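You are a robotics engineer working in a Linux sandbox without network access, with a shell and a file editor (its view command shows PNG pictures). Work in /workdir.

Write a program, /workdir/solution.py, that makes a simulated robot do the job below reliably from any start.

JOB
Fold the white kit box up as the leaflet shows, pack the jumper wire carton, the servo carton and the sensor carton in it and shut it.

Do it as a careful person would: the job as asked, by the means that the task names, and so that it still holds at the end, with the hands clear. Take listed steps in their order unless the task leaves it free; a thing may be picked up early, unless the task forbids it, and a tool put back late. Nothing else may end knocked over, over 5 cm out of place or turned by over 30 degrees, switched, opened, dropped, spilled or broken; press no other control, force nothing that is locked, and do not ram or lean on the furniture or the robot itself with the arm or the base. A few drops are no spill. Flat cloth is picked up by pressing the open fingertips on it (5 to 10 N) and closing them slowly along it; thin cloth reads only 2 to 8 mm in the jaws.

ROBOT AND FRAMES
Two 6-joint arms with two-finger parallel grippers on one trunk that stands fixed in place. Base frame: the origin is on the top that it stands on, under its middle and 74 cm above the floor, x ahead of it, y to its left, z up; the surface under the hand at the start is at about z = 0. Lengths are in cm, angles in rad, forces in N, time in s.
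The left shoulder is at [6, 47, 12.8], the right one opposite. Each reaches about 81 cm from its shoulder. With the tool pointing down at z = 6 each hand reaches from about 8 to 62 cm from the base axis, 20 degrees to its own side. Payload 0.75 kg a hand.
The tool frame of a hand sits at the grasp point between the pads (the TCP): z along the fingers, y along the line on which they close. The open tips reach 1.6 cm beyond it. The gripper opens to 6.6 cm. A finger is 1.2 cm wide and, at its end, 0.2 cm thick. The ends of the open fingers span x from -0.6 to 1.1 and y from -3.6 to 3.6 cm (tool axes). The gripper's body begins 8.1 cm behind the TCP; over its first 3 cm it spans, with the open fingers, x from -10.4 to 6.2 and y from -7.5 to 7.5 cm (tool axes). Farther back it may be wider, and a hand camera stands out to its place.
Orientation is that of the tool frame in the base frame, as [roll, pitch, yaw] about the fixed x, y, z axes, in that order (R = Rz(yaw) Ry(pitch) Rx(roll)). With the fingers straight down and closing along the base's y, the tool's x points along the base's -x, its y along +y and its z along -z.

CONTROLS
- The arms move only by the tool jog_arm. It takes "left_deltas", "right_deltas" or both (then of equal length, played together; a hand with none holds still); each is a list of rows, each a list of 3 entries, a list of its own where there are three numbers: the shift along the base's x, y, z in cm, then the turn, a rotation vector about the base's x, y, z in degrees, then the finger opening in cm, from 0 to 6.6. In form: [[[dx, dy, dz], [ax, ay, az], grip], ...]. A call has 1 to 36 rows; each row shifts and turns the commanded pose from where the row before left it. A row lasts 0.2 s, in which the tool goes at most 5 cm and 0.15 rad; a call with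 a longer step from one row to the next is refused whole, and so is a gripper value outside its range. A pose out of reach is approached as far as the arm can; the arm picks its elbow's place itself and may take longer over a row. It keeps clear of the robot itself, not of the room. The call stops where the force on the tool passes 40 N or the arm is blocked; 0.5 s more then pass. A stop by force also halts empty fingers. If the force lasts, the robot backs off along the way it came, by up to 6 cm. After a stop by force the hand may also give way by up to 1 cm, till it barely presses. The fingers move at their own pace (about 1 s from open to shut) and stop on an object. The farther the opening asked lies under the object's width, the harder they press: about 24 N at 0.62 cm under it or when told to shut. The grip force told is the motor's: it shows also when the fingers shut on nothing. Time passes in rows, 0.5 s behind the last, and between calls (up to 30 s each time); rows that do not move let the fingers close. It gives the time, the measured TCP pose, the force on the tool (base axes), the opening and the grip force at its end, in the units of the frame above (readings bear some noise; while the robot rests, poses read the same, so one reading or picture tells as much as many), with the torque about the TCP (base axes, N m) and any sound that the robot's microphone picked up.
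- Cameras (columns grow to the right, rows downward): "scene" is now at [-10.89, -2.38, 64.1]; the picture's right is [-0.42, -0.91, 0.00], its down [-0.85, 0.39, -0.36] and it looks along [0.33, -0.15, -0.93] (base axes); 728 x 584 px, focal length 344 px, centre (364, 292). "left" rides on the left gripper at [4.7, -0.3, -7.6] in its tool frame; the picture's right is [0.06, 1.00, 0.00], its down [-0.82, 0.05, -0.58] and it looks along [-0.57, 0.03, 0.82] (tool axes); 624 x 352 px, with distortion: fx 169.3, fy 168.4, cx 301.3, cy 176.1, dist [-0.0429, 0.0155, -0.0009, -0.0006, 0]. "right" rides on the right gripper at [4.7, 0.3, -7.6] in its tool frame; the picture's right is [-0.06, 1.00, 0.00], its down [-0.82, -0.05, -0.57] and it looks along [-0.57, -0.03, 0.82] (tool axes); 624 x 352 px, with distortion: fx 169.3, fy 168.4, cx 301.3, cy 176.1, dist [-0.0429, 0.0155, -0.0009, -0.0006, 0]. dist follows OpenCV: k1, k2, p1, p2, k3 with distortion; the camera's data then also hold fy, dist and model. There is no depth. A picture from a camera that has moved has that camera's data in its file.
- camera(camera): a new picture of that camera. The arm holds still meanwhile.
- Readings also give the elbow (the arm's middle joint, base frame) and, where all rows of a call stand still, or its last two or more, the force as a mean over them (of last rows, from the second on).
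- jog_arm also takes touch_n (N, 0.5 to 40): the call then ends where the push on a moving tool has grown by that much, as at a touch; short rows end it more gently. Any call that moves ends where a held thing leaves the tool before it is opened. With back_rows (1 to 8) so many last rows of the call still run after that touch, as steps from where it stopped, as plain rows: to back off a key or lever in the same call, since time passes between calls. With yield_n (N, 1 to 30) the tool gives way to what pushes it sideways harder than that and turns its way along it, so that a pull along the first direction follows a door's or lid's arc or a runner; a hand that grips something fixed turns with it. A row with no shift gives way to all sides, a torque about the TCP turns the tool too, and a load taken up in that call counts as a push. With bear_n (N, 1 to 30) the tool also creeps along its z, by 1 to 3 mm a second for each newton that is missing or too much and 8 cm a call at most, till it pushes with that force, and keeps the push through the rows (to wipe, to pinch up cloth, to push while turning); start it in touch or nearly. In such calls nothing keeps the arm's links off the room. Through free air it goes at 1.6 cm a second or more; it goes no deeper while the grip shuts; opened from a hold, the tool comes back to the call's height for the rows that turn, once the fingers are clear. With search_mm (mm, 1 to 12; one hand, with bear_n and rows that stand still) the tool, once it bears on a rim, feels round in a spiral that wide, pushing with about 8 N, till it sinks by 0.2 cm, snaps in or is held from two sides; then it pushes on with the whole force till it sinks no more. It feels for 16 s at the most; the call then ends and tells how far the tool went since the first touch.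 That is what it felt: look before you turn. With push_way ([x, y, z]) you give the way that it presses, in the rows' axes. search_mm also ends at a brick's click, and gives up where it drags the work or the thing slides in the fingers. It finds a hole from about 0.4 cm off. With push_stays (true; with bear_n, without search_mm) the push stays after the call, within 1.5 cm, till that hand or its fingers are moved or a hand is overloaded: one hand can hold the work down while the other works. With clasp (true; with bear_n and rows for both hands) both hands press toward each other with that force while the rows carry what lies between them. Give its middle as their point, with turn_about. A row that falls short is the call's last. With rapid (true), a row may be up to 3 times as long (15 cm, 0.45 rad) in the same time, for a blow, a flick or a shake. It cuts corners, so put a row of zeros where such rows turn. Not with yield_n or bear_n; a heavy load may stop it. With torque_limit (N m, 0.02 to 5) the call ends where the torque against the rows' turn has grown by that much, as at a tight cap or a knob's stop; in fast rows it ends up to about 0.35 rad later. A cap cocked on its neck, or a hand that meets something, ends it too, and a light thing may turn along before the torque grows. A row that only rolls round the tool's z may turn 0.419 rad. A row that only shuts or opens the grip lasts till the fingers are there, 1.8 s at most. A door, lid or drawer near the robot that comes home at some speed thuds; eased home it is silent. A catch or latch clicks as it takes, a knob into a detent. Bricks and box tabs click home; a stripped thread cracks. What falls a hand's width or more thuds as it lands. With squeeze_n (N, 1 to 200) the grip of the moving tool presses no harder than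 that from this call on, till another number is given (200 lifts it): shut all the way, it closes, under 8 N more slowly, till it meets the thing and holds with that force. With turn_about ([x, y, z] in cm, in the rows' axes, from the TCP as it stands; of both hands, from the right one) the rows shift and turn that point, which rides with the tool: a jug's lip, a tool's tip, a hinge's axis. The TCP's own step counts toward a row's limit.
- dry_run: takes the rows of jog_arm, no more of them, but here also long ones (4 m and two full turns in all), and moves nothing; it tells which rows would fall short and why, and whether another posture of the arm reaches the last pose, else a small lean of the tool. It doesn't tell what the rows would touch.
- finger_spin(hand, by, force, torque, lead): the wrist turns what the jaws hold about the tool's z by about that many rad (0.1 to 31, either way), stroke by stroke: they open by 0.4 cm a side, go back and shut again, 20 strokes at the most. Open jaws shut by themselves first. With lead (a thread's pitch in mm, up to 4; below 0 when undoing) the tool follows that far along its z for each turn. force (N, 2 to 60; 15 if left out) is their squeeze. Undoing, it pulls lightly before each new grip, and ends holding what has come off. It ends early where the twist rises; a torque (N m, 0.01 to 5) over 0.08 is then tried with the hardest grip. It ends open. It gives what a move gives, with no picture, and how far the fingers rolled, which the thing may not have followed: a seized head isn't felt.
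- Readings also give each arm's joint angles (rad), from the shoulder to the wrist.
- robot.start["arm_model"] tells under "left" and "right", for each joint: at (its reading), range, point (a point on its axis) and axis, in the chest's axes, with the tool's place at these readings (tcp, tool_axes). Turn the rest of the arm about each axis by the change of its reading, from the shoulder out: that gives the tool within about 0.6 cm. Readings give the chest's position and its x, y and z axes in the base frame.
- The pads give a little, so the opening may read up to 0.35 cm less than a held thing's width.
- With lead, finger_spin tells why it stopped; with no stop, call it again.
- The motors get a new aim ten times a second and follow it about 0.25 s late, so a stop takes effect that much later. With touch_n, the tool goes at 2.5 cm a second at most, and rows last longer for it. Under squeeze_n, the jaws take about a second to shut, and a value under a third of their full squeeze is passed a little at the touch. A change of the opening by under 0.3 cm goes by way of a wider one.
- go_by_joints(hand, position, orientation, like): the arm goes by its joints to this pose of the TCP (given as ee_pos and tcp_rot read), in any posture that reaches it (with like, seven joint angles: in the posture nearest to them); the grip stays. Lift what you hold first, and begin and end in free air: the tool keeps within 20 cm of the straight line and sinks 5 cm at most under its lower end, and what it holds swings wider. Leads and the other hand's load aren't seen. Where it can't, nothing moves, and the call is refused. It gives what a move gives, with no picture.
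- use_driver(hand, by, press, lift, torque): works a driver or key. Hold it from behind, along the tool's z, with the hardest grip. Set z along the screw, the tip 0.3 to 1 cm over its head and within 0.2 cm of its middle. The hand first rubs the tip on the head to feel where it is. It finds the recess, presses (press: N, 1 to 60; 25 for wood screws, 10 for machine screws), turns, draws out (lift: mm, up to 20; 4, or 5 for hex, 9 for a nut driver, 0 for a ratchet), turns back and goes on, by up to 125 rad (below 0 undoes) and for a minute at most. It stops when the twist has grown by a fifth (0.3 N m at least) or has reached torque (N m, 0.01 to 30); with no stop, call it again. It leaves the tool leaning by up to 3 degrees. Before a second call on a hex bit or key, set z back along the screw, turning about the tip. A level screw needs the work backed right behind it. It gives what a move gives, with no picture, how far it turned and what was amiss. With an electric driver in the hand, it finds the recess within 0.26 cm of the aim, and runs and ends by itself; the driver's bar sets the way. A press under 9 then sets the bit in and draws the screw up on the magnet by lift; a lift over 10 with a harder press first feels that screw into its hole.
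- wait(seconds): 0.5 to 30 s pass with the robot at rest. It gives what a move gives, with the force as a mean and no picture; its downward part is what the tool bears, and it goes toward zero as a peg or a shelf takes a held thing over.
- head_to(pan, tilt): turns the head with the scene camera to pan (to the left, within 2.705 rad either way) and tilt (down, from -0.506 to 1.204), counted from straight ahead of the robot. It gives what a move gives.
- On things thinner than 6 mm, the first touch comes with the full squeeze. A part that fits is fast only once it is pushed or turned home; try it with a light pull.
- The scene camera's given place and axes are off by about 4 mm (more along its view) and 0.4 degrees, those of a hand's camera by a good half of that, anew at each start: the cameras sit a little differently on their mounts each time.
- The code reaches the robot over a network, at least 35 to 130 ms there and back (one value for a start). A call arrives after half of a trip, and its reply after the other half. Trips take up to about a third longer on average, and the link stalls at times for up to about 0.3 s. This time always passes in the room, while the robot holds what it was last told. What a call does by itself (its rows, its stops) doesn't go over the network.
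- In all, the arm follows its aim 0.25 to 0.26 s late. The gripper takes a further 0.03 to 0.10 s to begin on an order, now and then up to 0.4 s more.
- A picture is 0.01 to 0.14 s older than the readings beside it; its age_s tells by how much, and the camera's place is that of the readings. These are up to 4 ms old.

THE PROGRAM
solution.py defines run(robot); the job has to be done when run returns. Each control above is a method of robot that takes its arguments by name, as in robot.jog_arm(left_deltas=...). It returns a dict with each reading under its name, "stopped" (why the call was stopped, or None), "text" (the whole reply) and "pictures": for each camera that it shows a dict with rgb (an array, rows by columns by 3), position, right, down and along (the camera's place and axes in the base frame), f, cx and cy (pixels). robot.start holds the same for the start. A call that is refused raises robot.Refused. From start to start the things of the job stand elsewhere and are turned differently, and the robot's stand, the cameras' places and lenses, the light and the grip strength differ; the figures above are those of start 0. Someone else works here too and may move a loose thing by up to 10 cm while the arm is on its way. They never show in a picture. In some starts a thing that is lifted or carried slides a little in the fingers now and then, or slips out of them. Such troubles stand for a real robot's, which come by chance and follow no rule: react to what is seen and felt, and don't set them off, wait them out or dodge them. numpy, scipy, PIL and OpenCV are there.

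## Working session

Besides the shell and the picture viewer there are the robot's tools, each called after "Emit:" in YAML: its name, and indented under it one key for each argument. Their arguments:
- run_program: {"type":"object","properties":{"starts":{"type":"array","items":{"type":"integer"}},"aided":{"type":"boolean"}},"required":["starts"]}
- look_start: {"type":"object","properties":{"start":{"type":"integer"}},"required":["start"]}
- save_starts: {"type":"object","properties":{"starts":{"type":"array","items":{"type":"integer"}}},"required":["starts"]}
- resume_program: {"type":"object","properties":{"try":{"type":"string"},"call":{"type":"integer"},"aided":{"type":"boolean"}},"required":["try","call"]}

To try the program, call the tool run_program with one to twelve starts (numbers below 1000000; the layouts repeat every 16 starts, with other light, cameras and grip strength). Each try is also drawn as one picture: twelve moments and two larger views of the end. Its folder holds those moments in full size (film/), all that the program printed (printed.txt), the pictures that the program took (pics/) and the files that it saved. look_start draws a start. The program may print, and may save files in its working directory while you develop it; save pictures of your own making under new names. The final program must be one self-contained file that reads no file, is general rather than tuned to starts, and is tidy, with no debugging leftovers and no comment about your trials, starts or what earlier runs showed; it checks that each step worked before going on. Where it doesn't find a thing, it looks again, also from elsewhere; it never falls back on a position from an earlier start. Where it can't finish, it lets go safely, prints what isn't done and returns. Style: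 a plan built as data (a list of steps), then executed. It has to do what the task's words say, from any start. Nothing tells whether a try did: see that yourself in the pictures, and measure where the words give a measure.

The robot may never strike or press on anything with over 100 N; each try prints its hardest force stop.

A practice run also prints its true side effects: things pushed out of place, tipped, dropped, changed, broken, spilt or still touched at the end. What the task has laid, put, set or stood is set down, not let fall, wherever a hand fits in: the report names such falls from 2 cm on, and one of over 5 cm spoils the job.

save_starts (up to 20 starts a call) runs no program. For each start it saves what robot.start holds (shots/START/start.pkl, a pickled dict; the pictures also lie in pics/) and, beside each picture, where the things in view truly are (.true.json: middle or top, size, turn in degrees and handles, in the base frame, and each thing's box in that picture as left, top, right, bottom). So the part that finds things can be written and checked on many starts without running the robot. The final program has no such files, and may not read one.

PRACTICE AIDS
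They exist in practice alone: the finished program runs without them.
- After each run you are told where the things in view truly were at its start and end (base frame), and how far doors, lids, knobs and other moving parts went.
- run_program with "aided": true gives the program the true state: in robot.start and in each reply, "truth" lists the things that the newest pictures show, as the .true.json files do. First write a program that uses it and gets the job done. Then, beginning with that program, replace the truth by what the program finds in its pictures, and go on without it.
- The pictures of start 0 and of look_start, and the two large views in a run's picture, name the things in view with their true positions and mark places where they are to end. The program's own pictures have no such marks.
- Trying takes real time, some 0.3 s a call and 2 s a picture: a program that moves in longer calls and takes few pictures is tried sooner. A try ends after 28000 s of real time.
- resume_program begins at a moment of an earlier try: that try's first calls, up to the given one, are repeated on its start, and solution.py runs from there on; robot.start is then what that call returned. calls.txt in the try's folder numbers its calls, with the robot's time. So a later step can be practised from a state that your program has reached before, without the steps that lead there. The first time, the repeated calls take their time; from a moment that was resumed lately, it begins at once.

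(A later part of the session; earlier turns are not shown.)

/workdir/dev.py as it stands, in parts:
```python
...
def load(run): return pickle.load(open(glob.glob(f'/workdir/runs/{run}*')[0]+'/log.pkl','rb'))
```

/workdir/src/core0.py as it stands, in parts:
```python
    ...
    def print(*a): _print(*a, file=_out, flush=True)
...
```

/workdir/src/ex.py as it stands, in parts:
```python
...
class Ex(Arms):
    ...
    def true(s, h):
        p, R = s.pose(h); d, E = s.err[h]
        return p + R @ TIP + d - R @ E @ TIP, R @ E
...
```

```bash
cd /workdir && cat src/core0.py src/vis0.py
```

```text
import math, time, pickle
import cv2
import numpy as np
from scipy.spatial.transform import Rotation

HANDS = ("left", "right")
_out = open("out.txt", "w") if __name__ != "__main__" and __name__ != "dev" else None
_print = print
if _out:
    def print(*a): _print(*a, file=_out, flush=True)
X, Y, Z = np.eye(3)
def vec(*a): return np.array(a, float)
def unit(v): return np.asarray(v, float) / np.linalg.norm(v)
def turn(axis, deg): return Rotation.from_rotvec(unit(axis) * math.radians(deg)).as_matrix()
def rotvec(R): return Rotation.from_matrix(R).as_rotvec()
def rotmat(v): return Rotation.from_rotvec(v).as_matrix()
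def frame(z, y):
    z = unit(z); y = unit(y - z * np.dot(y, z))
    return np.column_stack([np.cross(y, z), y, z])

def ik(hand, p, R):
    s = 1 if hand == "right" else -1
    w = p - 20.0 * R[:, 2] - vec(6, -47 * s, 12.8)
    az = math.atan2(w[1], w[0]); r = math.hypot(w[0], w[1]); d = math.hypot(r, w[2])
    a, b = 30.6, 30.0
    if d > a + b: return None
    el = math.acos(np.clip((d*d - a*a - b*b) / (2*a*b), -1, 1))
    up = math.atan2(r, w[2]) - math.atan2(b*math.sin(el), a + b*math.cos(el))
    q2, q3 = up - 0.197, el + 0.197
    M = (turn(Z, math.degrees(az)) @ turn(Y, math.degrees(q2 + q3))).T @ R
    q5 = math.acos(np.clip(M[2, 2], -1, 1)); q4 = math.atan2(M[1, 2], M[0, 2]); q6 = math.atan2(M[2, 1], -M[2, 0])
    return vec(s*az, q2, q3, s*q4, q5, s*q6)

class Arms:
    def __init__(s, robot):
        s.robot = robot; s.r = robot.start; s.log = []
        s.cmd = {h: [*s.pose(h), float(s.r[h + "_finger_gap"])] for h in HANDS}
        for h in HANDS: s.cmd[h][2] = min(6.6, max(0, s.cmd[h][2]))
    def pose(s, h):
        return np.array(s.r[h + "_ee_pos"], float), Rotation.from_euler("xyz", s.r[h + "_tcp_rot"]).as_matrix()
    def force(s, h): return np.array(s.r[h + "_ft_force"], float)
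    def rows(s, h, path, step, ang, about):
        p, R, g = s.cmd[h]; out = []
        for p1, R1, g1 in path:
            p1 = p if p1 is None else np.asarray(p1, float); R1 = R if R1 is None else R1; g1 = g if g1 is None else g1
            rv = rotvec(R1 @ R.T)
            n = max(1, math.ceil(max(np.linalg.norm(p1 - p) / step, np.linalg.norm(rv) / ang) - 1e-6))
            for i in range(1, n + 1):
                out.append((p + (p1 - p) * i / n, rotmat(rv * i / n) @ R, g1))
            p, R, g = p1, R1, g1
        return out
    def move(s, paths, step=3.0, ang=0.12, about=None, **opt):
        rows = {h: s.rows(h, P, step, ang, about) for h, P in paths.items()}
        n = max(map(len, rows.values()))
        for h in rows: rows[h] += [rows[h][-1]] * (n - len(rows[h]))
        for i in range(0, n, 36):
            kw = {}
            for h in rows:
                p, R, g = s.cmd[h]; L = []
                for p1, R1, g in rows[h][i:i + 36]:
                    L.append([(p1 - p).tolist(), np.degrees(rotvec(R1 @ R.T)).tolist(), float(g)]); p, R = p1, R1
                kw[h + "_deltas"] = L; s.cmd[h] = [p, R, g]
            s.r = s.robot.jog_arm(**kw, **opt)
            extra = [l for l in s.r["text"].split("\n") if not l.startswith(("time_s", "left_", "right_", "chest", "head", "left joints", "right joints", "stops so far"))]
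            if extra: print("   !", s.r["time_s"], [e[:130] for e in extra])
            if s.r["stopped"]:
                for h in rows:
                    pm, Rm = s.pose(h)
                    k = int(np.argmin([np.linalg.norm(q[0] - pm) + 10*np.linalg.norm(rotvec(q[1] @ Rm.T)) for q in rows[h][i:i + 36]]))
                    s.cmd[h] = [pm, rows[h][i + k][1], rows[h][i + k][2]]
                return False
        return True
    def servo(s, h, p, R=None, n=2, gain=0.8):
        for _ in range(n):
            pm, Rm = s.pose(h); c = s.cmd[h]
            s.move({h: [(c[0] + gain * (p - pm), c[1] if R is None else rotmat(gain * rotvec(R @ Rm.T)) @ c[1], None)]})
    def look(s, cam, tag=""):
        r = s.robot.camera(camera=cam)
        pic = r["pictures"][cam]
        s.truth = {t["name"].replace("white kit box ", ""): t for t in r.get("truth", [])}
        s.log.append(dict(cam=cam, tag=tag, pic=pic, r={k: v for k, v in s.r.items() if k not in ("pictures", "truth", "text")}, truth=r.get("truth"), cmd={h: list(v) for h, v in s.cmd.items()}))
        return pic
    def save(s): pickle.dump(s.log, open("log.pkl", "wb"))
    def say(s, tag, *hs):
        for h in hs:
            p, R = s.pose(h); c = s.cmd[h]
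            print(f"{s.r['time_s']:6.1f} {tag} {h[0]} p={np.round(p,2)} d={np.round(p-c[0],2)} dr={np.round(np.degrees(rotvec(R@c[1].T)),1)} F={s.force(h)} gap={s.r[h+'_finger_gap']}")
    def angles(s, tag=""):
        s.look("scene", tag)
        b = s.truth.get("white kit box")
        print("   ", tag, b and (b["centre"], b["yaw"], b["tilt"]), {k: t["now"] for k, t in s.truth.items() if "now" in t and abs(t["now"]) > 0.9})

def tr(A):
    return {t["name"].replace("white kit box ", ""): t for t in A.r.get("truth", [])}
def ang(A):
    T = tr(A); b = T.get("white kit box")
    return (b and (b["centre"], b["yaw"], b["tilt"])), {"".join(w[0] for w in k.split()): t["now"] for k, t in T.items() if "now" in t and abs(t["now"]) > 0.9 and "switch" not in k}
class Box:
    def __init__(s, A):
        T = tr(A) or {t["name"].replace("white kit box ", ""): t for t in A.robot.start["truth"]}
        b = T["white kit box"]; s.c = vec(*b["centre"][:2], 0); s.R = turn(Z, b["yaw"])
    def at(s, pt, R, local=(0.25, 0, 1.65), g=None):
        Rw = s.R @ R
        return (s.c + s.R @ np.asarray(pt, float) - Rw @ np.asarray(local, float), Rw, g)
def tool(yaw, lx=0, ly=0):
    """camera side points to yaw; body leans toward +x by lx, +y by ly"""
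    z = -unit(vec(math.tan(math.radians(lx)), math.tan(math.radians(ly)), 1))
    x = vec(math.cos(math.radians(yaw)), math.sin(math.radians(yaw)), 0)
    y = np.cross(-Z, x)
    return frame(z, y)
def chain(hand, q):
    s = 1 if hand == "right" else -1
    p0 = vec(6, -47 * s, 12.8); A = turn(Z, math.degrees(s * q[0])); d = math.degrees
    p1 = p0 + 30.6 * A @ turn(Y, d(q[1] + 0.197)) @ Z
    B = A @ turn(Y, d(q[1] + q[2])); p2 = p1 + 30.0 * B @ Z
    C = B @ turn(Z, d(s * q[3])); D = C @ turn(Y, d(q[4])); R = D @ turn(Z, d(s * q[5])); p = p2 + 20 * R[:, 2]
    ax = np.array([s * Z, A @ Y, A @ Y, s * B @ Z, C @ Y, s * D @ Z]); at = np.array([p0, p0, p1, p2, p2, p2])
    return p, R, np.vstack([np.cross(ax, p - at).T, ax.T]), (p0, p1, p2)
HALF = 0.15
def mirrored(poly): return [(-x, y) for x, y in poly[::-1]]
def whole(half): return half + mirrored(half)
def panels():
    P = {"floor": (None, (0, 0), (1, 0), whole([(9.15, -8.65), (9.15, 8.65)])),
         "front": ("floor", (0, -8.65), (-1, 0), whole([(9.15, -13.76), (9.15, -8.65)])),
         "top": ("front", (0, -13.76), (-1, 0), whole([(8.85, -14.45), (8.85, -13.76)])),
         "inner": ("top", (0, -14.45), (-1, 0), whole([(3.35, -19.25), (3.35, -19.5), (6.7, -19.5), (6.7, -19.25), (8.55, -19.25), (8.85, -14.45)])),
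         "back": ("floor", (0, 8.65), (1, 0), whole([(9.15, 8.65), (9.15, 13.74)])),
         "lid": ("back", (0, 13.74), (1, 0), whole([(8.7, 13.74), (8.7, 30.04)])),
         "flap": ("lid", (0, 30.04), (1, 0), whole([(8.2, 30.04), (7.0, 34.26)]))}
    for s, n in ((1, "+"), (-1, "-")):
        m = (lambda q: q) if s > 0 else mirrored
        P["side" + n] = ("floor", (9.15 * s, 0), (0, -s), m([(9.15, -8.31), (14.26, -8.31), (14.26, 8.31), (9.15, 8.31)]))
        P["fear" + n] = ("side" + n, (0, -8.31), (-1, 0), m([(9.4, -14.2), (13.1, -14.2), (14.05, -12.5), (14.05, -8.31), (9.4, -8.31)]))
        P["bear" + n] = ("side" + n, (0, 8.31), (1, 0), m([(9.4, 8.31), (14.05, 8.31), (14.05, 12.3), (13.1, 14.05), (9.4, 14.05)]))
        P["wing" + n] = ("lid", (8.7 * s, 0), (0, -s), m([(8.7, 14.4), (9.9, 15.0), (10.9, 15.9), (11.8, 17.3), (12.7, 19.1), (12.7, 27.8), (8.7, 29.4)]))
    return P
PANELS = panels()
NAMES = list(PANELS)
SLOTS = [[(3.2, -8.29), (6.87, -8.29), (6.87, -7.86), (3.2, -7.86)]]; SLOTS.append(mirrored(SLOTS[0]))
def frames(st):
    out = {"floor": (turn(Z, st["yaw"]), vec(st["x"], st["y"], HALF))}
    for n in NAMES[1:]:
        par, at, ax, _ = PANELS[n]; R0, t0 = out[par]
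        R = turn(vec(*ax, 0), st.get(n, 0.0)); c = vec(*at, 0)
        out[n] = (R0 @ R, t0 + R0 @ (c - R @ c))
    return out
def rim(step=0.4):
    rows = []
    for i, n in enumerate(NAMES):
        for poly, sg in [(PANELS[n][3], 1)] + ([(q, -1) for q in SLOTS] if n == "floor" else []):
            for k, (a, b) in enumerate(zip(poly, poly[1:] + poly[:1])):
                a, b = vec(*a), vec(*b); L = np.linalg.norm(b - a)
                if L < 0.6: continue
                t = (b - a) / L; m = max(1, int(L / step))
                for u in (np.arange(m) + .5) / m:
                    rows.append([i, *(a + u * (b - a)), sg * t[1], -sg * t[0], k if sg > 0 else 20 + k])
    return np.array(rows)
RIM = rim()

class View:
    def __init__(s, pic):
        img = pic["rgb"]; s.f, s.c = float(pic["f"]), vec(pic["cx"] - .5, pic["cy"] - .5)
        if "dist" in pic:
            K = np.array([[s.f, 0, s.c[0]], [0, pic["fy"], s.c[1]], [0, 0, 1]]); N = K.copy(); N[1, 1] = s.f
            m = cv2.initUndistortRectifyMap(K, np.array(pic["dist"], float), None, N, img.shape[1::-1], cv2.CV_32FC1)
            img = cv2.remap(img, *m, cv2.INTER_LINEAR, borderMode=cv2.BORDER_REPLICATE)
        s.rgb = img; s.p = np.array(pic["position"], float)
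        s.R = Rotation.from_matrix(np.column_stack([pic["right"], pic["down"], pic["along"]])).as_matrix()
        s.img = cv2.GaussianBlur(img.astype(np.float32), (0, 0), 0.7)
    def local(s, P): return (P - s.p) @ s.R
    def px(s, P):
        Q = s.local(P); return s.c + s.f * Q[..., :2] / np.maximum(Q[..., 2:], 0.3)
    def moved(s, d, about):
        import copy
        v = copy.copy(s); R = rotmat(d[3:]); v.R = R @ s.R; v.p = about + R @ (s.p - about) + d[:3]; return v
    def fill(s, mask, P, val=1, k=2):
        Q = s.local(P); out = []
        for a, b in zip(Q, np.roll(Q, -1, 0)):
            if a[2] > 1: out.append(a)
            if (a[2] > 1) != (b[2] > 1): out.append(a + (b - a) * (1 - a[2]) / (b[2] - a[2]))
        if len(out) > 2:
            Q = np.array(out); uv = (s.c + .5 + s.f * Q[:, :2] / Q[:, 2:]) * k - .5
            cv2.fillPoly(mask, [np.round(uv * 8).astype(np.int32)], val, shift=3)
    def sample(s, uv, img=None):
        return cv2.remap(s.img if img is None else img, uv[..., 0].astype(np.float32), uv[..., 1].astype(np.float32), cv2.INTER_LINEAR, borderMode=cv2.BORDER_REPLICATE)

def cover(v, F, k=2):
    h, w = v.rgb.shape[:2]; mask = np.zeros((h * k, w * k), np.uint8)
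    for n in NAMES:
        R, t = F[n]; q = np.array(PANELS[n][3])
        for z in (-HALF, 0, HALF):
            m = np.zeros_like(mask) if n == "floor" else mask
            v.fill(m, np.c_[q, np.full(len(q), z)] @ R.T + t, 1, k)
            if n == "floor":
                for sl in SLOTS: v.fill(m, np.c_[np.array(sl), np.full(4, z)] @ R.T + t, 0, k)
                mask |= m
    return mask
def stack(F): return np.array([F[n][0] for n in NAMES]), np.array([F[n][1] for n in NAMES])
def outline(v, st):
    F = frames(st); Rs, ts = stack(F); i = RIM[:, 0].astype(int)
    loc = np.c_[RIM[:, 1:3], np.zeros(len(i))]; nl = np.c_[RIM[:, 3:5], np.zeros(len(i))]
    eye = np.einsum("nji,nj->ni", Rs[i], v.p - ts[i]) - loc
    loc[:, 2] = HALF * np.sign(eye[:, 2]) * -np.sign((eye * nl).sum(1))
    W = lambda q: np.einsum("nij,nj->ni", Rs[i], q) + ts[i]
    uv = v.px(W(loc)); t = v.px(W(loc + 0.05 * np.cross(Z, nl))) - uv
    n = np.c_[t[:, 1], -t[:, 0]]; n /= np.linalg.norm(n, axis=1, keepdims=True) + 1e-9
    n *= np.sign(((uv - v.px(W(loc * [1, 1, 0] - 0.1 * nl))) * n).sum(1))[:, None]
    h, w = v.rgb.shape[:2]
    ok = (v.local(W(loc))[:, 2] > 2) & (uv > 3).all(1) & (uv < [w - 4, h - 4]).all(1)
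    mask = cover(v, F); q = np.clip(((uv + 1.5 * n + .5) * 2).astype(int), 0, [2 * w - 1, 2 * h - 1])
    ok &= mask[q[:, 1], q[:, 0]] == 0
    return np.flatnonzero(ok), loc[ok], uv[ok], n[ok]
def edges(v, uv, n, reach):
    s = np.arange(-reach - 3, reach + 3.1, 0.5)
    prof = v.sample(uv[:, None] + s[None, :, None] * n[:, None])
    ins, out = prof[:, :-12], prof[:, 12:]; b = prof[..., 2]
    g = b[:, 5:-7] - b[:, 7:-5]
    near = prof[:, 10:-2]
    table = (near[..., 0] > 1.15 * near[..., 2] + 2) & (near[..., 0] > 28)
    sc = g * table * (ins[..., 2] > 0.68 * ins[..., 0]) * (ins[..., 2] > 1.35 * near[..., 2])
    k = np.argmax(np.minimum(sc, 25) * (1 - 0.5 * np.abs(s[6:-6]) / reach) + 0.2 * sc, 1); r = np.arange(len(k))
    k = np.clip(k, 1, g.shape[1] - 2)
    for _ in range(2): k = np.clip(k + (g[r, k + 1] > g[r, k]) - (g[r, k - 1] > g[r, k]).astype(int), 1, g.shape[1] - 2)
    a, m, c = g[r, k - 1], g[r, k], g[r, k + 1]
    off = s[6:-6][k] + 0.25 * np.clip((a - c) / np.minimum(a - 2 * m + c, -1e-3), -1, 1)
    return off, sc.max(1) > 6
def fit(v0, st0, free, cam=None, about=None, reaches=(24, 16, 10, 6, 4, 3)):
    keys = list(free); sig = np.r_[[free[k] for k in keys], cam if cam is not None else []]
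    x = np.zeros(len(sig))
    def unpack(x):
        st = dict(st0)
        for k, d in zip(keys, x): st[k] = st0.get(k, 0.0) + d
        return (v0 if cam is None else v0.moved(x[len(keys):], about)), st
    for reach in reaches:
        v, st = unpack(x); idx, loc, uv, n = outline(v, st)
        if len(idx) < 5: return None
        off, ok = edges(v, uv, n, reach); i = RIM[idx, 0].astype(int); goal = uv + off[:, None] * n
        def res(x):
            v, st = unpack(x); Rs, ts = stack(frames(st))
            return ((v.px(np.einsum("nij,nj->ni", Rs[i], loc) + ts[i]) - goal) * n).sum(1)
        for it in range(4):
            r = res(x); J = np.column_stack([(res(x + 1e-3 * sig * e) - r) / 1e-3 for e in np.eye(len(x))])
            c = max(0.6, reach / (2 + 1.5 * it)); w = ok / (1 + (r / c) ** 2) ** 2 / (3 * c) ** 2
            H = J.T @ (w[:, None] * J) + np.eye(len(x))
            x = x - sig * np.linalg.solve(H, J.T @ (w * r) + x / sig)
    v, st = unpack(x); r = res(x)
    return dict(view=v, st=st, x=x, sd=sig * np.sqrt(np.diag(np.linalg.inv(H))), r=r, ok=ok, idx=idx, uv=uv, n=n, good=ok & (np.abs(r) < 1.2))
def draw(f):
    im = f["view"].rgb.copy()
    for p, g in zip(f["uv"], f["good"]): cv2.circle(im, tuple(int(round(a)) for a in p), 1, (0, 255, 0) if g else (255, 0, 0), -1)
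    return im
```

```bash
cd /workdir && cat src/ex.py src/e4.py dev.py
```

```text
TN={'front wall':'front','wall top':'top','inner wall':'inner','back wall':'back','lid':'lid','lid flap':'flap','right side':'side+','left side':'side-','right front ear':'fear+','left front ear':'fear-','right back ear':'bear+','left back ear':'bear-','right lid wing':'wing+','left lid wing':'wing-'}
TIP = vec(0.25, 0, 1.65)
class Ex(Arms):
    def __init__(s, robot):
        super().__init__(robot); s.st = {}; s.err = {h: (np.zeros(3), np.eye(3)) for h in HANDS}
        try:
            d = pickle.load(open(f"/workdir/state.pkl", "rb")) if robot.start["time_s"] > 1 else None
        except Exception: d = None
        if d:
            k = min(d, key=lambda e: abs(e[0] - robot.start["time_s"])); s.cmd, s.err, s.st = k[1:]
            print("resumed", k[0], robot.start["time_s"])
        s.hist = [e for e in d if e[0] <= k[0]] if d else []; s.upd()
    def upd(s):
        T = tr(s)
        if "white kit box" in T:
            b = T["white kit box"]; s.st.update(x=b["centre"][0], y=b["centre"][1], yaw=b["yaw"]); s.tilt = b["tilt"]
        for k, n in TN.items():
            if k in T: s.st[n] = T[k]["now"]
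    def move(s, *a, **k):
        ok = super().move(*a, **k); s.upd()
        s.hist.append((s.r["time_s"], {h: list(v) for h, v in s.cmd.items()}, dict(s.err), dict(s.st)))
        return ok
    def save(s):
        super().save(); pickle.dump(s.hist, open("state.pkl", "wb"))
    def show(s, tag, *hs):
        s.upd(); txt = ""
        for h in hs:
            p, R = s.true(h); txt += f" | {h[0]} tip={np.round(s.inbox(p + R @ TIP), 1)} F={np.round(s.BR().T @ s.force(h))} g={s.r[h+'_finger_gap']}"
        print(f"{s.r['time_s']:5.1f} {tag} box=({s.st['x']},{s.st['y']},{s.st['yaw']},t{getattr(s,'tilt',0)})", " ".join(f"{k}={v:.0f}" for k, v in s.st.items() if k in PANELS and abs(v) > 0.9), txt)
    def BR(s): return turn(Z, s.st["yaw"])
    def inbox(s, p): return s.BR().T @ (p - vec(s.st["x"], s.st["y"], 0))
    def at(s, pt, R, local=TIP, g=None):
        Rw = s.BR() @ R
        return (vec(s.st["x"], s.st["y"], 0) + s.BR() @ np.asarray(pt, float) - Rw @ np.asarray(local, float), Rw, g)
    def true(s, h):
        p, R = s.pose(h); d, E = s.err[h]
        return p + R @ TIP + d - R @ E @ TIP, R @ E
    def read(s, h, P):
        d, E = s.err[h]; R = P[1] @ E.T
        return (P[0] + P[1] @ TIP - d - R @ TIP, R, P[2])
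    def sight(s, h):
        pic = s.look(h); s.r["truth"] = s.log[-1]["truth"]; s.upd(); p, R = s.pose(h)
        f = fit(View(pic), s.st, {}, cam=[.5]*3 + [.04]*3, about=p + R @ TIP)
        if f and f["good"].sum() > 40 and f["sd"][:3].max() < 0.25:
            s.err[h] = (f["x"][:3], R.T @ rotmat(f["x"][3:]) @ R)
        print("     sight", h, f and (np.round(f["x"][:3], 2), np.round(np.degrees(f["x"][3:]), 1), int(f["good"].sum()), round(f["sd"][:3].max(), 2)))
    def scene(s):
        s.look("scene"); s.r["truth"] = s.log[-1]["truth"]; s.upd()
    def go(s, h, *path, **k):
        return s.move({h: [s.read(h, P) for P in path]}, **k)
    def fine(s, h, P, tol=0.2, n=4, w=(1, 1, 1)):
        P = s.read(h, P)
        for _ in range(n):
            p, R = s.pose(h); e = (P[0] + P[1] @ TIP - p - R @ TIP) * w
            if np.linalg.norm(e) < tol: break
            c = s.cmd[h]; R2 = rotmat(0.7 * rotvec(P[1] @ R.T)) @ c[1]
            s.move({h: [(c[0] + c[1] @ TIP + e - R2 @ TIP, R2, None)]}, step=1)
    def rel(s, h, d, g=None, **k): return s.move({h: [(s.cmd[h][0] + np.asarray(d, float), None, g)]}, **k)
    def on(s, h, *path, **k):
        """continue from where the hand truly is, keeping the present lag"""
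        p, R = s.pose(h); c = s.cmd[h]; D = c[1] @ R.T; d = c[0] - p
        return s.move({h: [(P[0] + d, D @ P[1], P[2]) for P in (s.read(h, P) for P in path)]}, **k)
    def touch(s, h, dist=3.5, n=3):
        c = list(s.cmd[h]); ok = s.rel(h, -dist * Z, step=0.25, touch_n=n)
        if not ok: s.cmd[h] = [vec(c[0][0], c[0][1], s.pose(h)[0][2]), c[1], c[2]]
        return not ok
    def grip(s, h, g, **k): return s.move({h: [(None, None, g)]}, **k)
def finger(R, way, g=6.6):
    return vec(0.25, g / 2 * np.sign(R[:, 1] @ way), 1.65)
def run(robot):
    A = Arms(robot); rec = []
    robot.head_to(pan=0, tilt=-0.5)
    P = {"left": (vec(20, 18, 12), tool(-120, 0, 10), 3), "right": (vec(32, -5, 12), tool(200, 0, -10), 3)}
    A.move({h: [P[h]] for h in HANDS})
    q = {h: ik(h, *P[h][:2]) for h in HANDS}
    for j in range(6):
        for s in [1]*4 + [-1]*8 + [1]*8 + [-1]*4:
            for h in HANDS: q[h][j] += s * math.radians(0.7)
            A.move({h: [(*chain(h, q[h])[:2], 3)] for h in HANDS})
            rec.append((j, {h: q[h].copy() for h in HANDS}, {k: v for k, v in A.r.items() if k not in ("pictures", "truth", "text")}))
    pickle.dump(rec, open("rec.pkl", "wb"))
import pickle,sys,glob
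exec(open('/workdir/src/core0.py').read()); exec(open('/workdir/src/vis0.py').read())
np.set_printoptions(precision=2,suppress=True,linewidth=200)
TN={'front wall':'front','wall top':'top','inner wall':'inner','back wall':'back','lid':'lid','lid flap':'flap','right side':'side+','left side':'side-','right front ear':'fear+','left front ear':'fear-','right back ear':'bear+','left back ear':'bear-','right lid wing':'wing+','left lid wing':'wing-'}
def true_state(truth,st=None):
    T={t['name'].replace('white kit box ',''):t for t in truth}; st=dict(st or {})
    if 'white kit box' in T:
        b=T['white kit box']; st.update(x=b['centre'][0],y=b['centre'][1],yaw=b['yaw'])
        ax=[(np.array(T[k]['centre'])-b['centre'],y) for k,y in (('inner wall',-17),('front wall',-11.2),('back wall',11.2),('lid',22)) if k in T and abs(T[k]['now'])<1 and abs(T.get('back wall',{'now':0})['now'])<1 and abs(T.get('front wall',{'now':0})['now'])<1]
        if len(ax)>1:
            d=sum(a*y for a,y in ax); st['yaw']=np.degrees(np.arctan2(d[1],d[0]))-90
    for k,n in TN.items():
        if k in T: st[n]=T[k]['now']
    return st
def sheet(ims,cols,name='pics/a.png',scale=1):
    h=max(i.shape[0] for i in ims); w=max(i.shape[1] for i in ims); rows=-(-len(ims)//cols)
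    S=np.zeros((h*rows,w*cols,3),np.uint8)
    for k,i in enumerate(ims): S[k//cols*h:k//cols*h+i.shape[0],k%cols*w:k%cols*w+i.shape[1]]=i
    cv2.imwrite('/workdir/'+name,cv2.resize(S,None,fx=scale,fy=scale,interpolation=cv2.INTER_AREA if scale<1 else cv2.INTER_CUBIC)[...,::-1])
def load(run): return pickle.load(open(glob.glob(f'/workdir/runs/{run}*')[0]+'/log.pkl','rb'))
```

View /workdir/start0/pics/000_scene.png

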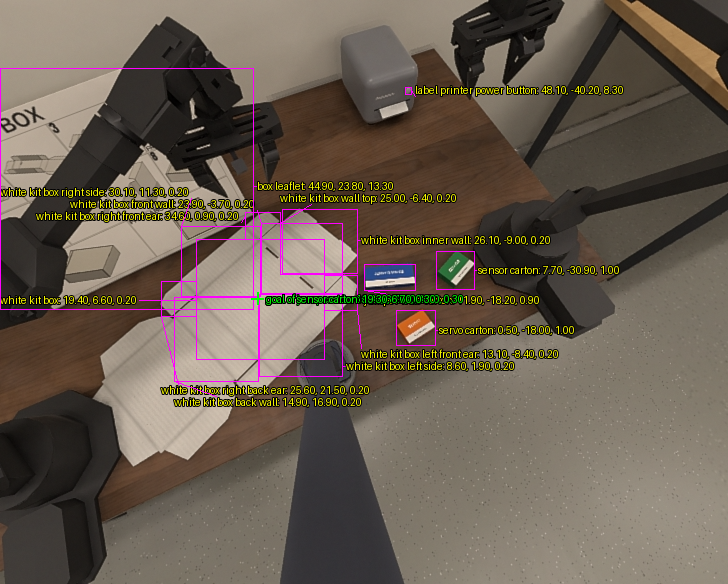

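```bash
cd /workdir && cat src/e2.py src/e3.py; ls shots/6 shots/6/pics; python3 -c "
import json
d=json.load(open('shots/6/pics/000_scene.true.json'))
for t in (d if isinstance(d,list) else d['things']): print(t)
"; ls runs/008_start6 runs/008_start6/film; cat runs/008_start6/out.txt | cut -c1-200 | tail -40
```

```text
def run(robot):
    A = Ex(robot)
    A.r = robot.head_to(pan=0, tilt=1.2)
    H = tool(90, 10, -25)
    A.go("left", A.at((-15, 4, 8), tool(-90, -8, 15), g=6.6))
    A.go("right", A.at((0, -3, 8), H, g=0)); A.scene()
    A.go("right", A.at((0, -3, 2), H, g=0)); A.touch("right")
    A.move({"right": [(None, None, 0)] * 8}, bear_n=20, push_stays=True, push_way=[0, 0, -1]); A.show("hold", "right")
    for lean, ly in ((8, 15), (25, 15), (40, 5)):
        T = tool(-90, -lean, ly); loc = finger(T, -X)
        A.go("left", A.at((-15.2, 3, 6), T, loc, 6.6)); A.sight("left")
        A.go("left", A.at((-14.6, 3, 1.5), T, loc, 6.6)); A.sight("left"); A.fine("left", A.at((-14.6, 3, 1.5), T, loc, 6.6), w=(1,1,0))
        A.touch("left"); A.look("left")
        def sh(t):
            p, R = A.true("left"); A.show(t + str(np.round(A.inbox(p + R @ finger(T, -X, A.r["left_finger_gap"])), 2)) + str(A.BR().T @ A.force("left") // 1))
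        sh("touch")
        ix = A.BR() @ X
        for k in range(4):
            A.rel("left", 0.3 * ix - 0.05 * Z); sh("in")
        A.look("left")
        for k in range(7):
            A.rel("left", 0.1 * ix + 0.3 * Z); sh("up")
        A.look("left")
        if A.st["side-"] > 5: break
    A.save()
def run(robot):
    A = Arms(robot); B = Box(A); rng = np.random.default_rng(1)
    A.r = robot.head_to(pan=0, tilt=1.2)
    rec = []
    def note(h, tag):
        rec.append(dict(h=h, tag=tag, cmd=list(A.cmd[h]), r={k: v for k, v in A.r.items() if k not in ("pictures", "truth", "text")}))
    def park(h):
        s = 1 if h == "left" else -1
        return (vec(24, 34*s, 22), tool(180), 6.6)
    A.move({h: [park(h)] for h in HANDS}); A.look("scene")
    for h in HANDS:
        s = 1 if h == "left" else -1
        k = 0; yaw = 180
        while k < 22:
            y2 = yaw + rng.uniform(-60, 60)
            R = tool(y2, rng.uniform(-25, 25), s*rng.uniform(-10, 35))
            p = vec(B.c[0] + rng.uniform(-6, 10), B.c[1] + rng.uniform(-16, 20)*np.sign(B.R[1,1]), rng.uniform(5.5, 13))
            q = ik(h, p, R); q0 = ik(h, *A.cmd[h][:2])
            if q is None or q[2] < 0.5 or q[4] < 0.4 or abs(q[5]) > 2.9 or abs(q[5]-q0[5]) > 2 or p[1]*s < -12: continue
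            k += 1; yaw = y2
            A.move({h: [(p, R, 6.6)]}); note(h, "big")
            A.look(h)
            d = rng.normal(0, 1, 3); d[2] = abs(d[2]) * (1 if k % 2 else -0.7)
            A.move({h: [(p + 1.8*unit(d), R, 6.6)]}, step=0.6); note(h, "small")
            if k % 3 == 0: A.look(h)
            if k % 7 == 0:
                A.r = robot.wait(seconds=4); note(h, "wait")
        A.move({h: [(A.cmd[h][0] + 8*Z, None, None)]})
        q = ik(h, *A.cmd[h][:2])
        A.move({h: [(None, tool((yaw+180)/2), None), park(h)]})
    A.save(); pickle.dump(rec, open("rec.pkl", "wb"))
    robot.head_to(pan=0, tilt=-0.5)
shots/6:
pics
start.pkl

shots/6/pics:
000_left.json
000_left.png
000_left.true.json
000_right.json
000_right.png
000_right.true.json
000_scene.json
000_scene.png
000_scene.true.json
{'name': 'white kit box', 'centre': [25.4, 4.9, 0.2], 'size': [18.3, 17.3, 0.3], 'yaw': -19.0, 'tilt': 0, 'foot_top_z': [0.0, 0.3], 'box': [216, 287, 309, 372]}
{'name': 'jumper wire carton', 'centre': [-0.2, -17.0, 0.9], 'size': [9.6, 4.2, 1.8], 'yaw': -109.0, 'tilt': 0, 'foot_top_z': [0.0, 1.8], 'box': [388, 387, 444, 416]}
{'name': 'white kit box inside', 'top': [25.5, 5.1, 0.3], 'size': [15.6, 13.6], 'yaw': -19.0}
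{'name': 'servo carton', 'centre': [24.9, -26.6, 1.0], 'size': [5.8, 4.0, 2.0], 'yaw': 128.0, 'tilt': 0, 'foot_top_z': [0.0, 2.0], 'box': [389, 263, 417, 294]}
{'name': 'sensor carton', 'centre': [34.3, -16.8, 1.0], 'size': [6.2, 4.4, 2.0], 'yaw': 23.0, 'tilt': 0, 'foot_top_z': [0.0, 2.0], 'box': [331, 246, 363, 276]}
{'name': 'white kit box right side', 'centre': [36.4, 1.0, 0.2], 'moves': 'turns', 'axis': [-0.33, -0.94, 0.0], 'pivot': [34.0, 1.9, 0.2], 'now': -0.0, 'shut_open': [90.0, 0.0], 'box': [232, 269, 308, 291]}
{'name': 'white kit box right back ear', 'centre': [40.1, 11.6, 0.2], 'handles': [[40.5, 13.8, 0.2]], 'moves': 'turns', 'axis': [0.94, -0.33, 0.0], 'pivot': [39.3, 8.9, 0.2], 'now': 0.0, 'shut_open': [90.0, 0.0], 'box': [206, 272, 235, 291]}
{'name': 'box leaflet', 'centre': [55.9, 6.4, 13.3], 'size': [42.0, 19.3, 26.5], 'yaw': -91.0, 'tilt': 0, 'foot_top_z': [0.0, 26.5], 'box': [57, 91, 322, 281]}
{'name': 'white kit box right front ear', 'centre': [32.7, -9.6, 0.2], 'handles': [[31.5, -11.6, 0.2]], 'moves': 'turns', 'axis': [-0.94, 0.33, 0.0], 'pivot': [33.7, -6.8, 0.2], 'now': -0.0, 'shut_open': [90.0, 0.0], 'box': [307, 269, 334, 287]}
{'name': 'white kit box back wall', 'centre': [29.1, 15.5, 0.2], 'moves': 'turns', 'axis': [0.94, -0.33, 0.0], 'pivot': [28.3, 13.1, 0.2], 'now': -0.0, 'shut_open': [90.0, 0.0], 'box': [189, 291, 230, 373]}
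{'name': 'white kit box front wall', 'centre': [21.7, -5.7, 0.2], 'moves': 'turns', 'axis': [-0.94, 0.33, 0.0], 'pivot': [22.5, -3.2, 0.2], 'now': 0.0, 'shut_open': [90.0, 0.0], 'box': [306, 286, 332, 368]}
{'name': 'white kit box wall top', 'centre': [20.7, -8.4, 0.2], 'moves': 'turns', 'axis': [-0.94, 0.33, 0.0], 'pivot': [20.8, -8.0, 0.2], 'now': 0.0, 'shut_open': [90.0, 0.0], 'box': [332, 287, 335, 365]}
{'name': 'white kit box inner wall', 'centre': [19.8, -11.1, 0.2], 'handles': [[19.2, -12.7, 0.2]], 'moves': 'turns', 'axis': [-0.94, 0.33, 0.0], 'pivot': [20.6, -8.7, 0.2], 'now': 0.0, 'shut_open': [90.0, 0.0], 'box': [335, 287, 361, 365]}
{'name': 'white kit box right lid wing', 'centre': [42.9, 22.4, 0.2], 'handles': [[44.7, 23.0, 0.2]], 'moves': 'turns', 'axis': [-0.33, -0.94, 0.0], 'pivot': [40.9, 22.7, 0.2], 'now': 0.0, 'shut_open': [90.0, 0.0], 'box': [135, 278, 204, 296]}
{'name': 'white kit box left side', 'centre': [14.3, 8.8, 0.2], 'moves': 'turns', 'axis': [0.33, 0.94, 0.0], 'pivot': [16.8, 8.0, 0.2], 'now': 0.0, 'shut_open': [90.0, 0.0], 'box': [213, 367, 304, 398]}
{'name': 'white kit box lid', 'centre': [32.7, 25.6, 0.2], 'moves': 'turns', 'axis': [0.94, -0.33, 0.0], 'pivot': [30.0, 17.9, 0.2], 'now': 0.0, 'shut_open': [90.0, 0.0], 'box': [104, 293, 207, 375]}
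runs/008_start6:
calls.txt
film
film.png
log.pkl
out.txt
pics
printed.txt
solution.py
state.pkl

runs/008_start6/film:
00_0s.png
01_8s.png
02_8s.png
03_13s.png
04_19s.png
05_24s.png
06_35s.png
07_40s.png
08_45s.png
09_50s.png
10_56s.png
11_57s.png
   ! 27.6 ['left hand out of reach, approached as far as the arm can: row 3 (row 3: joint 6 at its end (1 is at the shoulder); short by 0.4 cm']
     sight left (array([-0.14, -0.49,  0.26]), array([-1.8, -1.1, -1.7]), 167, np.float64(0.24))
   ! 28.5 ['left hand out of reach, approached as far as the arm can: row 1 (row 1: joint 6 at its end (1 is at the shoulder); short by 1.2 cm']
     sight left (array([-0.15, -0.4 ,  0.24]), array([-1.8, -1.1, -1.8]), 168, np.float64(0.25))
   ! 30.2 ['left hand out of reach, approached as far as the arm can: row 1 (row 1: joint 6 at its end (1 is at the shoulder); short by 0.4 cm']
   ! 31.8 ['left hand out of reach, approached as far as the arm can: row 1 (row 1: joint 6 at its end (1 is at the shoulder); short by 0.5 cm']
   ! 33.0 ["stopped in row 3 (left hand): the force on the tool changed by as much as was asked; the commanded pose now lies on the row's line"]
 33.0 touch[-14.43   3.     5.08][-2.  3. -5.] box=(25.6,5.7,-19.0,t0)  
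 33.8 in[-14.17   3.15   5.1 ][-5.  6. -1.] box=(25.6,5.7,-19.0,t0)  
 34.6 in[-13.89   3.16   5.17][-6.  7.  0.] box=(25.6,5.7,-19.0,t0)  
 35.4 in[-13.66   3.19   5.15][-6.  7.  0.] box=(25.6,5.7,-19.0,t0)  
 36.1 in[-13.32   3.17   5.12][-7.  8.  0.] box=(25.6,5.7,-19.0,t0)  
 37.0 up[-13.2    3.07   5.29][-4.  6. -2.] box=(25.6,5.7,-19.0,t0)  
 37.8 up[-13.14   3.02   5.46][-5.  5. -4.] box=(25.6,5.7,-19.0,t0)  
 38.6 up[-13.03   3.1    5.58][-2.  5. -5.] box=(25.6,5.7,-19.0,t0)  
 39.3 up[-12.92   3.15   5.71][-2.  1. -6.] box=(25.6,5.7,-19.0,t0)  
 40.1 up[-12.88   3.11   5.86][ 0.  0. -6.] box=(25.6,5.7,-19.0,t0)  
 40.9 up[-12.78   3.14   6.02][-1. -1. -8.] box=(25.6,5.7,-19.0,t0)  
 41.7 up[-12.66   3.19   6.18][ -1.  -1. -10.] box=(25.6,5.7,-19.0,t0)  
   ! 42.7 ['left hand out of reach, approached as far as the arm can: row 1 (row 1: joint 6 at its end (1 is at the shoulder); short by 0.4 cm']
     sight left (array([-0.16, -0.47,  0.28]), array([-1.8, -1.2, -1.8]), 168, np.float64(0.25))
   ! 43.7 ['left hand out of reach, approached as far as the arm can: row 1 (row 1: joint 6 at its end (1 is at the shoulder); short by 1.2 cm']
     sight left (array([-0.21, -0.48,  0.33]), array([-1.7, -1.1, -1.8]), 168, np.float64(0.24))
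   ! 44.7 ['left hand out of reach, approached as far as the arm can: row 1 (row 1: joint 6 at its end (1 is at the shoulder); short by 0.8 cm']
   ! 45.4 ['left hand out of reach, approached as far as the arm can: row 1 (row 1: joint 6 at its end (1 is at the shoulder); short by 0.8 cm']
   ! 46.2 ['left hand out of reach, approached as far as the arm can: row 1 (row 1: joint 6 at its end (1 is at the shoulder); short by 0.7 cm']
   ! 47.0 ['left hand out of reach, approached as far as the arm can: row 1 (row 1: joint 6 at its end (1 is at the shoulder); short by 0.8 cm']
   ! 48.0 ["stopped in row 2 (left hand): the force on the tool changed by as much as was asked; the commanded pose now lies on the row's line"]
 48.0 touch[-12.89   3.33   6.19][-1.  2. -4.] box=(25.6,5.7,-19.0,t0)  
 48.9 in[-12.81   3.44   6.18][-3.  1.  1.] box=(25.6,5.7,-19.0,t0)  
 49.7 in[-12.54   3.55   6.19][-5.  4.  0.] box=(25.6,5.7,-19.0,t0)  
 50.5 in[-12.31   3.55   6.17][-6.  7.  0.] box=(25.6,5.7,-19.0,t0)  
 51.2 in[-11.99   3.57   6.16][-7.  8.  0.] box=(25.6,5.7,-19.0,t0)  
 52.1 up[-11.93   3.47   6.31][-4.  6. -3.] box=(25.6,5.7,-19.0,t0)  
 52.9 up[-11.85   3.53   6.4 ][-5.  4. -4.] box=(25.6,5.7,-19.0,t0)  
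 53.6 up[-11.8    3.48   6.58][-4.  4. -5.] box=(25.6,5.7,-19.0,t0)  
 54.4 up[-11.63   3.47   6.8 ][-2.  2. -6.] box=(25.6,5.7,-19.0,t0)  
 55.2 up[-11.62   3.55   6.86][-1.  1. -8.] box=(25.6,5.7,-19.0,t0)  
 56.0 up[-11.48   3.56   7.05][-2.  1. -8.] box=(25.6,5.7,-19.0,t0)  
 56.7 up[-11.36   3.55   7.26][-1. -2. -8.] box=(25.6,5.7,-19.0,t0)  
```

```bash
cd /workdir && python3 - <<'E'
import pickle,json,numpy as np
for s in range(16):
    d=pickle.load(open(f'shots/{s}/start.pkl','rb'))
    T={t['name']:t for t in json.load(open(f'shots/{s}/pics/000_scene.true.json'))}
    b=T.get('white kit box'); l=T.get('box leaflet')
    if s==0: print([k for k in d]); print(d['arm_model']['left'].keys() if isinstance(d['arm_model']['left'],dict) else d['arm_model']['left']); print({k:(v if k!='rgb' else 0) for k,v in d['pictures']['left'].items()})
    print(s,d.get('chest position'),b and (b['centre'],b['yaw'],b['size']), l and (l['centre'][:2],l['yaw']), d['left_ee_pos'],d['right_ee_pos'])
E
```

```text
Traceback (most recent call last):
  File "<stdin>", line 4, in <module>
TypeError: string indices must be integers, not 'str'
```

```bash
cd /workdir && python3 - <<'E'
import pickle,json,numpy as np
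for s in range(16):
    d=pickle.load(open(f'shots/{s}/start.pkl','rb'))
    T={t['name']:t for t in json.load(open(f'shots/{s}/pics/000_scene.true.json'))['things']}
    b=T.get('white kit box'); l=T.get('box leaflet')
    if s==0: print([k for k in d]); print({k:(v if k!='rgb' else 0) for k,v in d['pictures']['left'].items()})
    print(s,d.get('chest position'),b and (b['centre'],b['yaw']), l and (l['centre'][:2],l['yaw']), d['left_ee_pos'],d['right_ee_pos'])
E
```

```text
['stopped', 'text', 'time_s', 'left_ee_pos', 'left_tcp_rot', 'left_ft_force', 'left_ft_torque', 'left_finger_gap', 'left_grasp_force', 'left_joint angles', 'left_elbow', 'right_ee_pos', 'right_tcp_rot', 'right_ft_force', 'right_ft_torque', 'right_finger_gap', 'right_grasp_force', 'right_joint angles', 'right_elbow', 'chest position', 'chest axes', 'head pan, tilt', 'pictures', 'arm_model']
{'position': array([24.34, -0.33, 27.91]), 'right': array([-0.0596,  0.9981,  0.0154]), 'down': array([0.8205, 0.0403, 0.5702]), 'along': array([ 0.5685,  0.0467, -0.8214]), 'f': 169.3, 'cx': 301.3, 'cy': 176.1, 'fy': 168.4, 'dist': array([-0.0429,  0.0155, -0.0009, -0.0006,  0.    ]), 'model': 'radial', 'age_s': 0.038, 'rgb': 0}
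0 [-0.02, -0.02, 12.8] ([19.4, 6.6, 0.2], 23.0) ([44.9, 23.8], -84.0) [29.04, 0.07, 20.41] [27.11, -41.48, 24.6]
1 [-0.01, -0.0, 12.8] ([12.0, -20.1, 0.2], -157.0) None [34.68, 6.98, 20.5] [34.24, -24.13, 22.81]
2 [0.0, -0.0, 12.8] ([16.5, 3.7, 0.2], 4.0) ([42.5, 15.5], -95.0) [39.53, 47.04, 20.45] [33.1, -41.58, 32.53]
3 [-0.01, -0.01, 12.8] ([2.7, 16.0, 0.2], -1.0) ([44.7, 7.4], -84.0) [32.72, 35.61, 26.06] [28.95, 1.44, 20.45]
4 [0.01, 0.0, 12.81] ([11.0, -17.4, 0.2], 172.0) None [34.55, 8.13, 24.24] [30.23, -18.47, 25.73]
5 [0.01, 0.01, 12.81] ([16.8, -18.5, 0.2], 156.0) None [32.8, 13.46, 23.94] [31.82, -15.54, 20.66]
6 [0.01, 0.01, 12.8] ([25.4, 4.9, 0.2], -19.0) ([55.9, 6.4], -91.0) [35.29, 3.22, 20.46] [31.74, -27.34, 29.94]
7 [0.01, 0.0, 12.8] ([17.9, 11.6, 0.2], 4.0) ([52.1, 13.6], -103.0) [34.2, 9.15, 20.52] [31.83, -15.52, 24.13]
8 [-0.0, 0.01, 12.81] ([16.2, 4.1, 0.2], 2.0) ([43.9, 20.5], -102.0) [39.66, 46.99, 28.0] [36.75, -39.22, 28.4]
9 [0.01, 0.0, 12.79] ([5.8, 18.9, 0.2], 21.0) ([36.7, 23.8], -94.0) [32.91, 13.08, 20.64] [35.69, -21.82, 20.72]
10 [0.01, -0.01, 12.81] ([14.5, -20.1, 0.2], -155.0) None [35.26, 3.44, 20.4] [30.66, -28.52, 29.76]
11 [0.01, 0.0, 12.8] ([21.5, -9.0, 0.2], 169.0) None [31.48, 27.61, 28.67] [34.27, -9.01, 20.57]
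12 [0.01, -0.0, 12.79] ([23.5, -13.5, 0.2], 177.0) None [30.11, 18.68, 24.69] [27.95, -7.73, 24.53]
13 [-0.0, -0.01, 12.81] ([18.2, 14.4, 0.2], -1.0) ([48.7, 17.8], -70.0) [34.08, 9.74, 23.01] [32.18, -14.75, 20.62]
14 [0.01, -0.01, 12.8] ([7.4, -15.7, 0.2], -179.0) None [31.85, 15.61, 27.75] [32.88, -13.07, 20.62]
15 [-0.01, -0.0, 12.8] ([1.4, 18.8, 0.2], -9.0) ([39.2, 32.3], -104.0) [31.43, 16.37, 28.48] [33.62, -11.06, 20.57]
```

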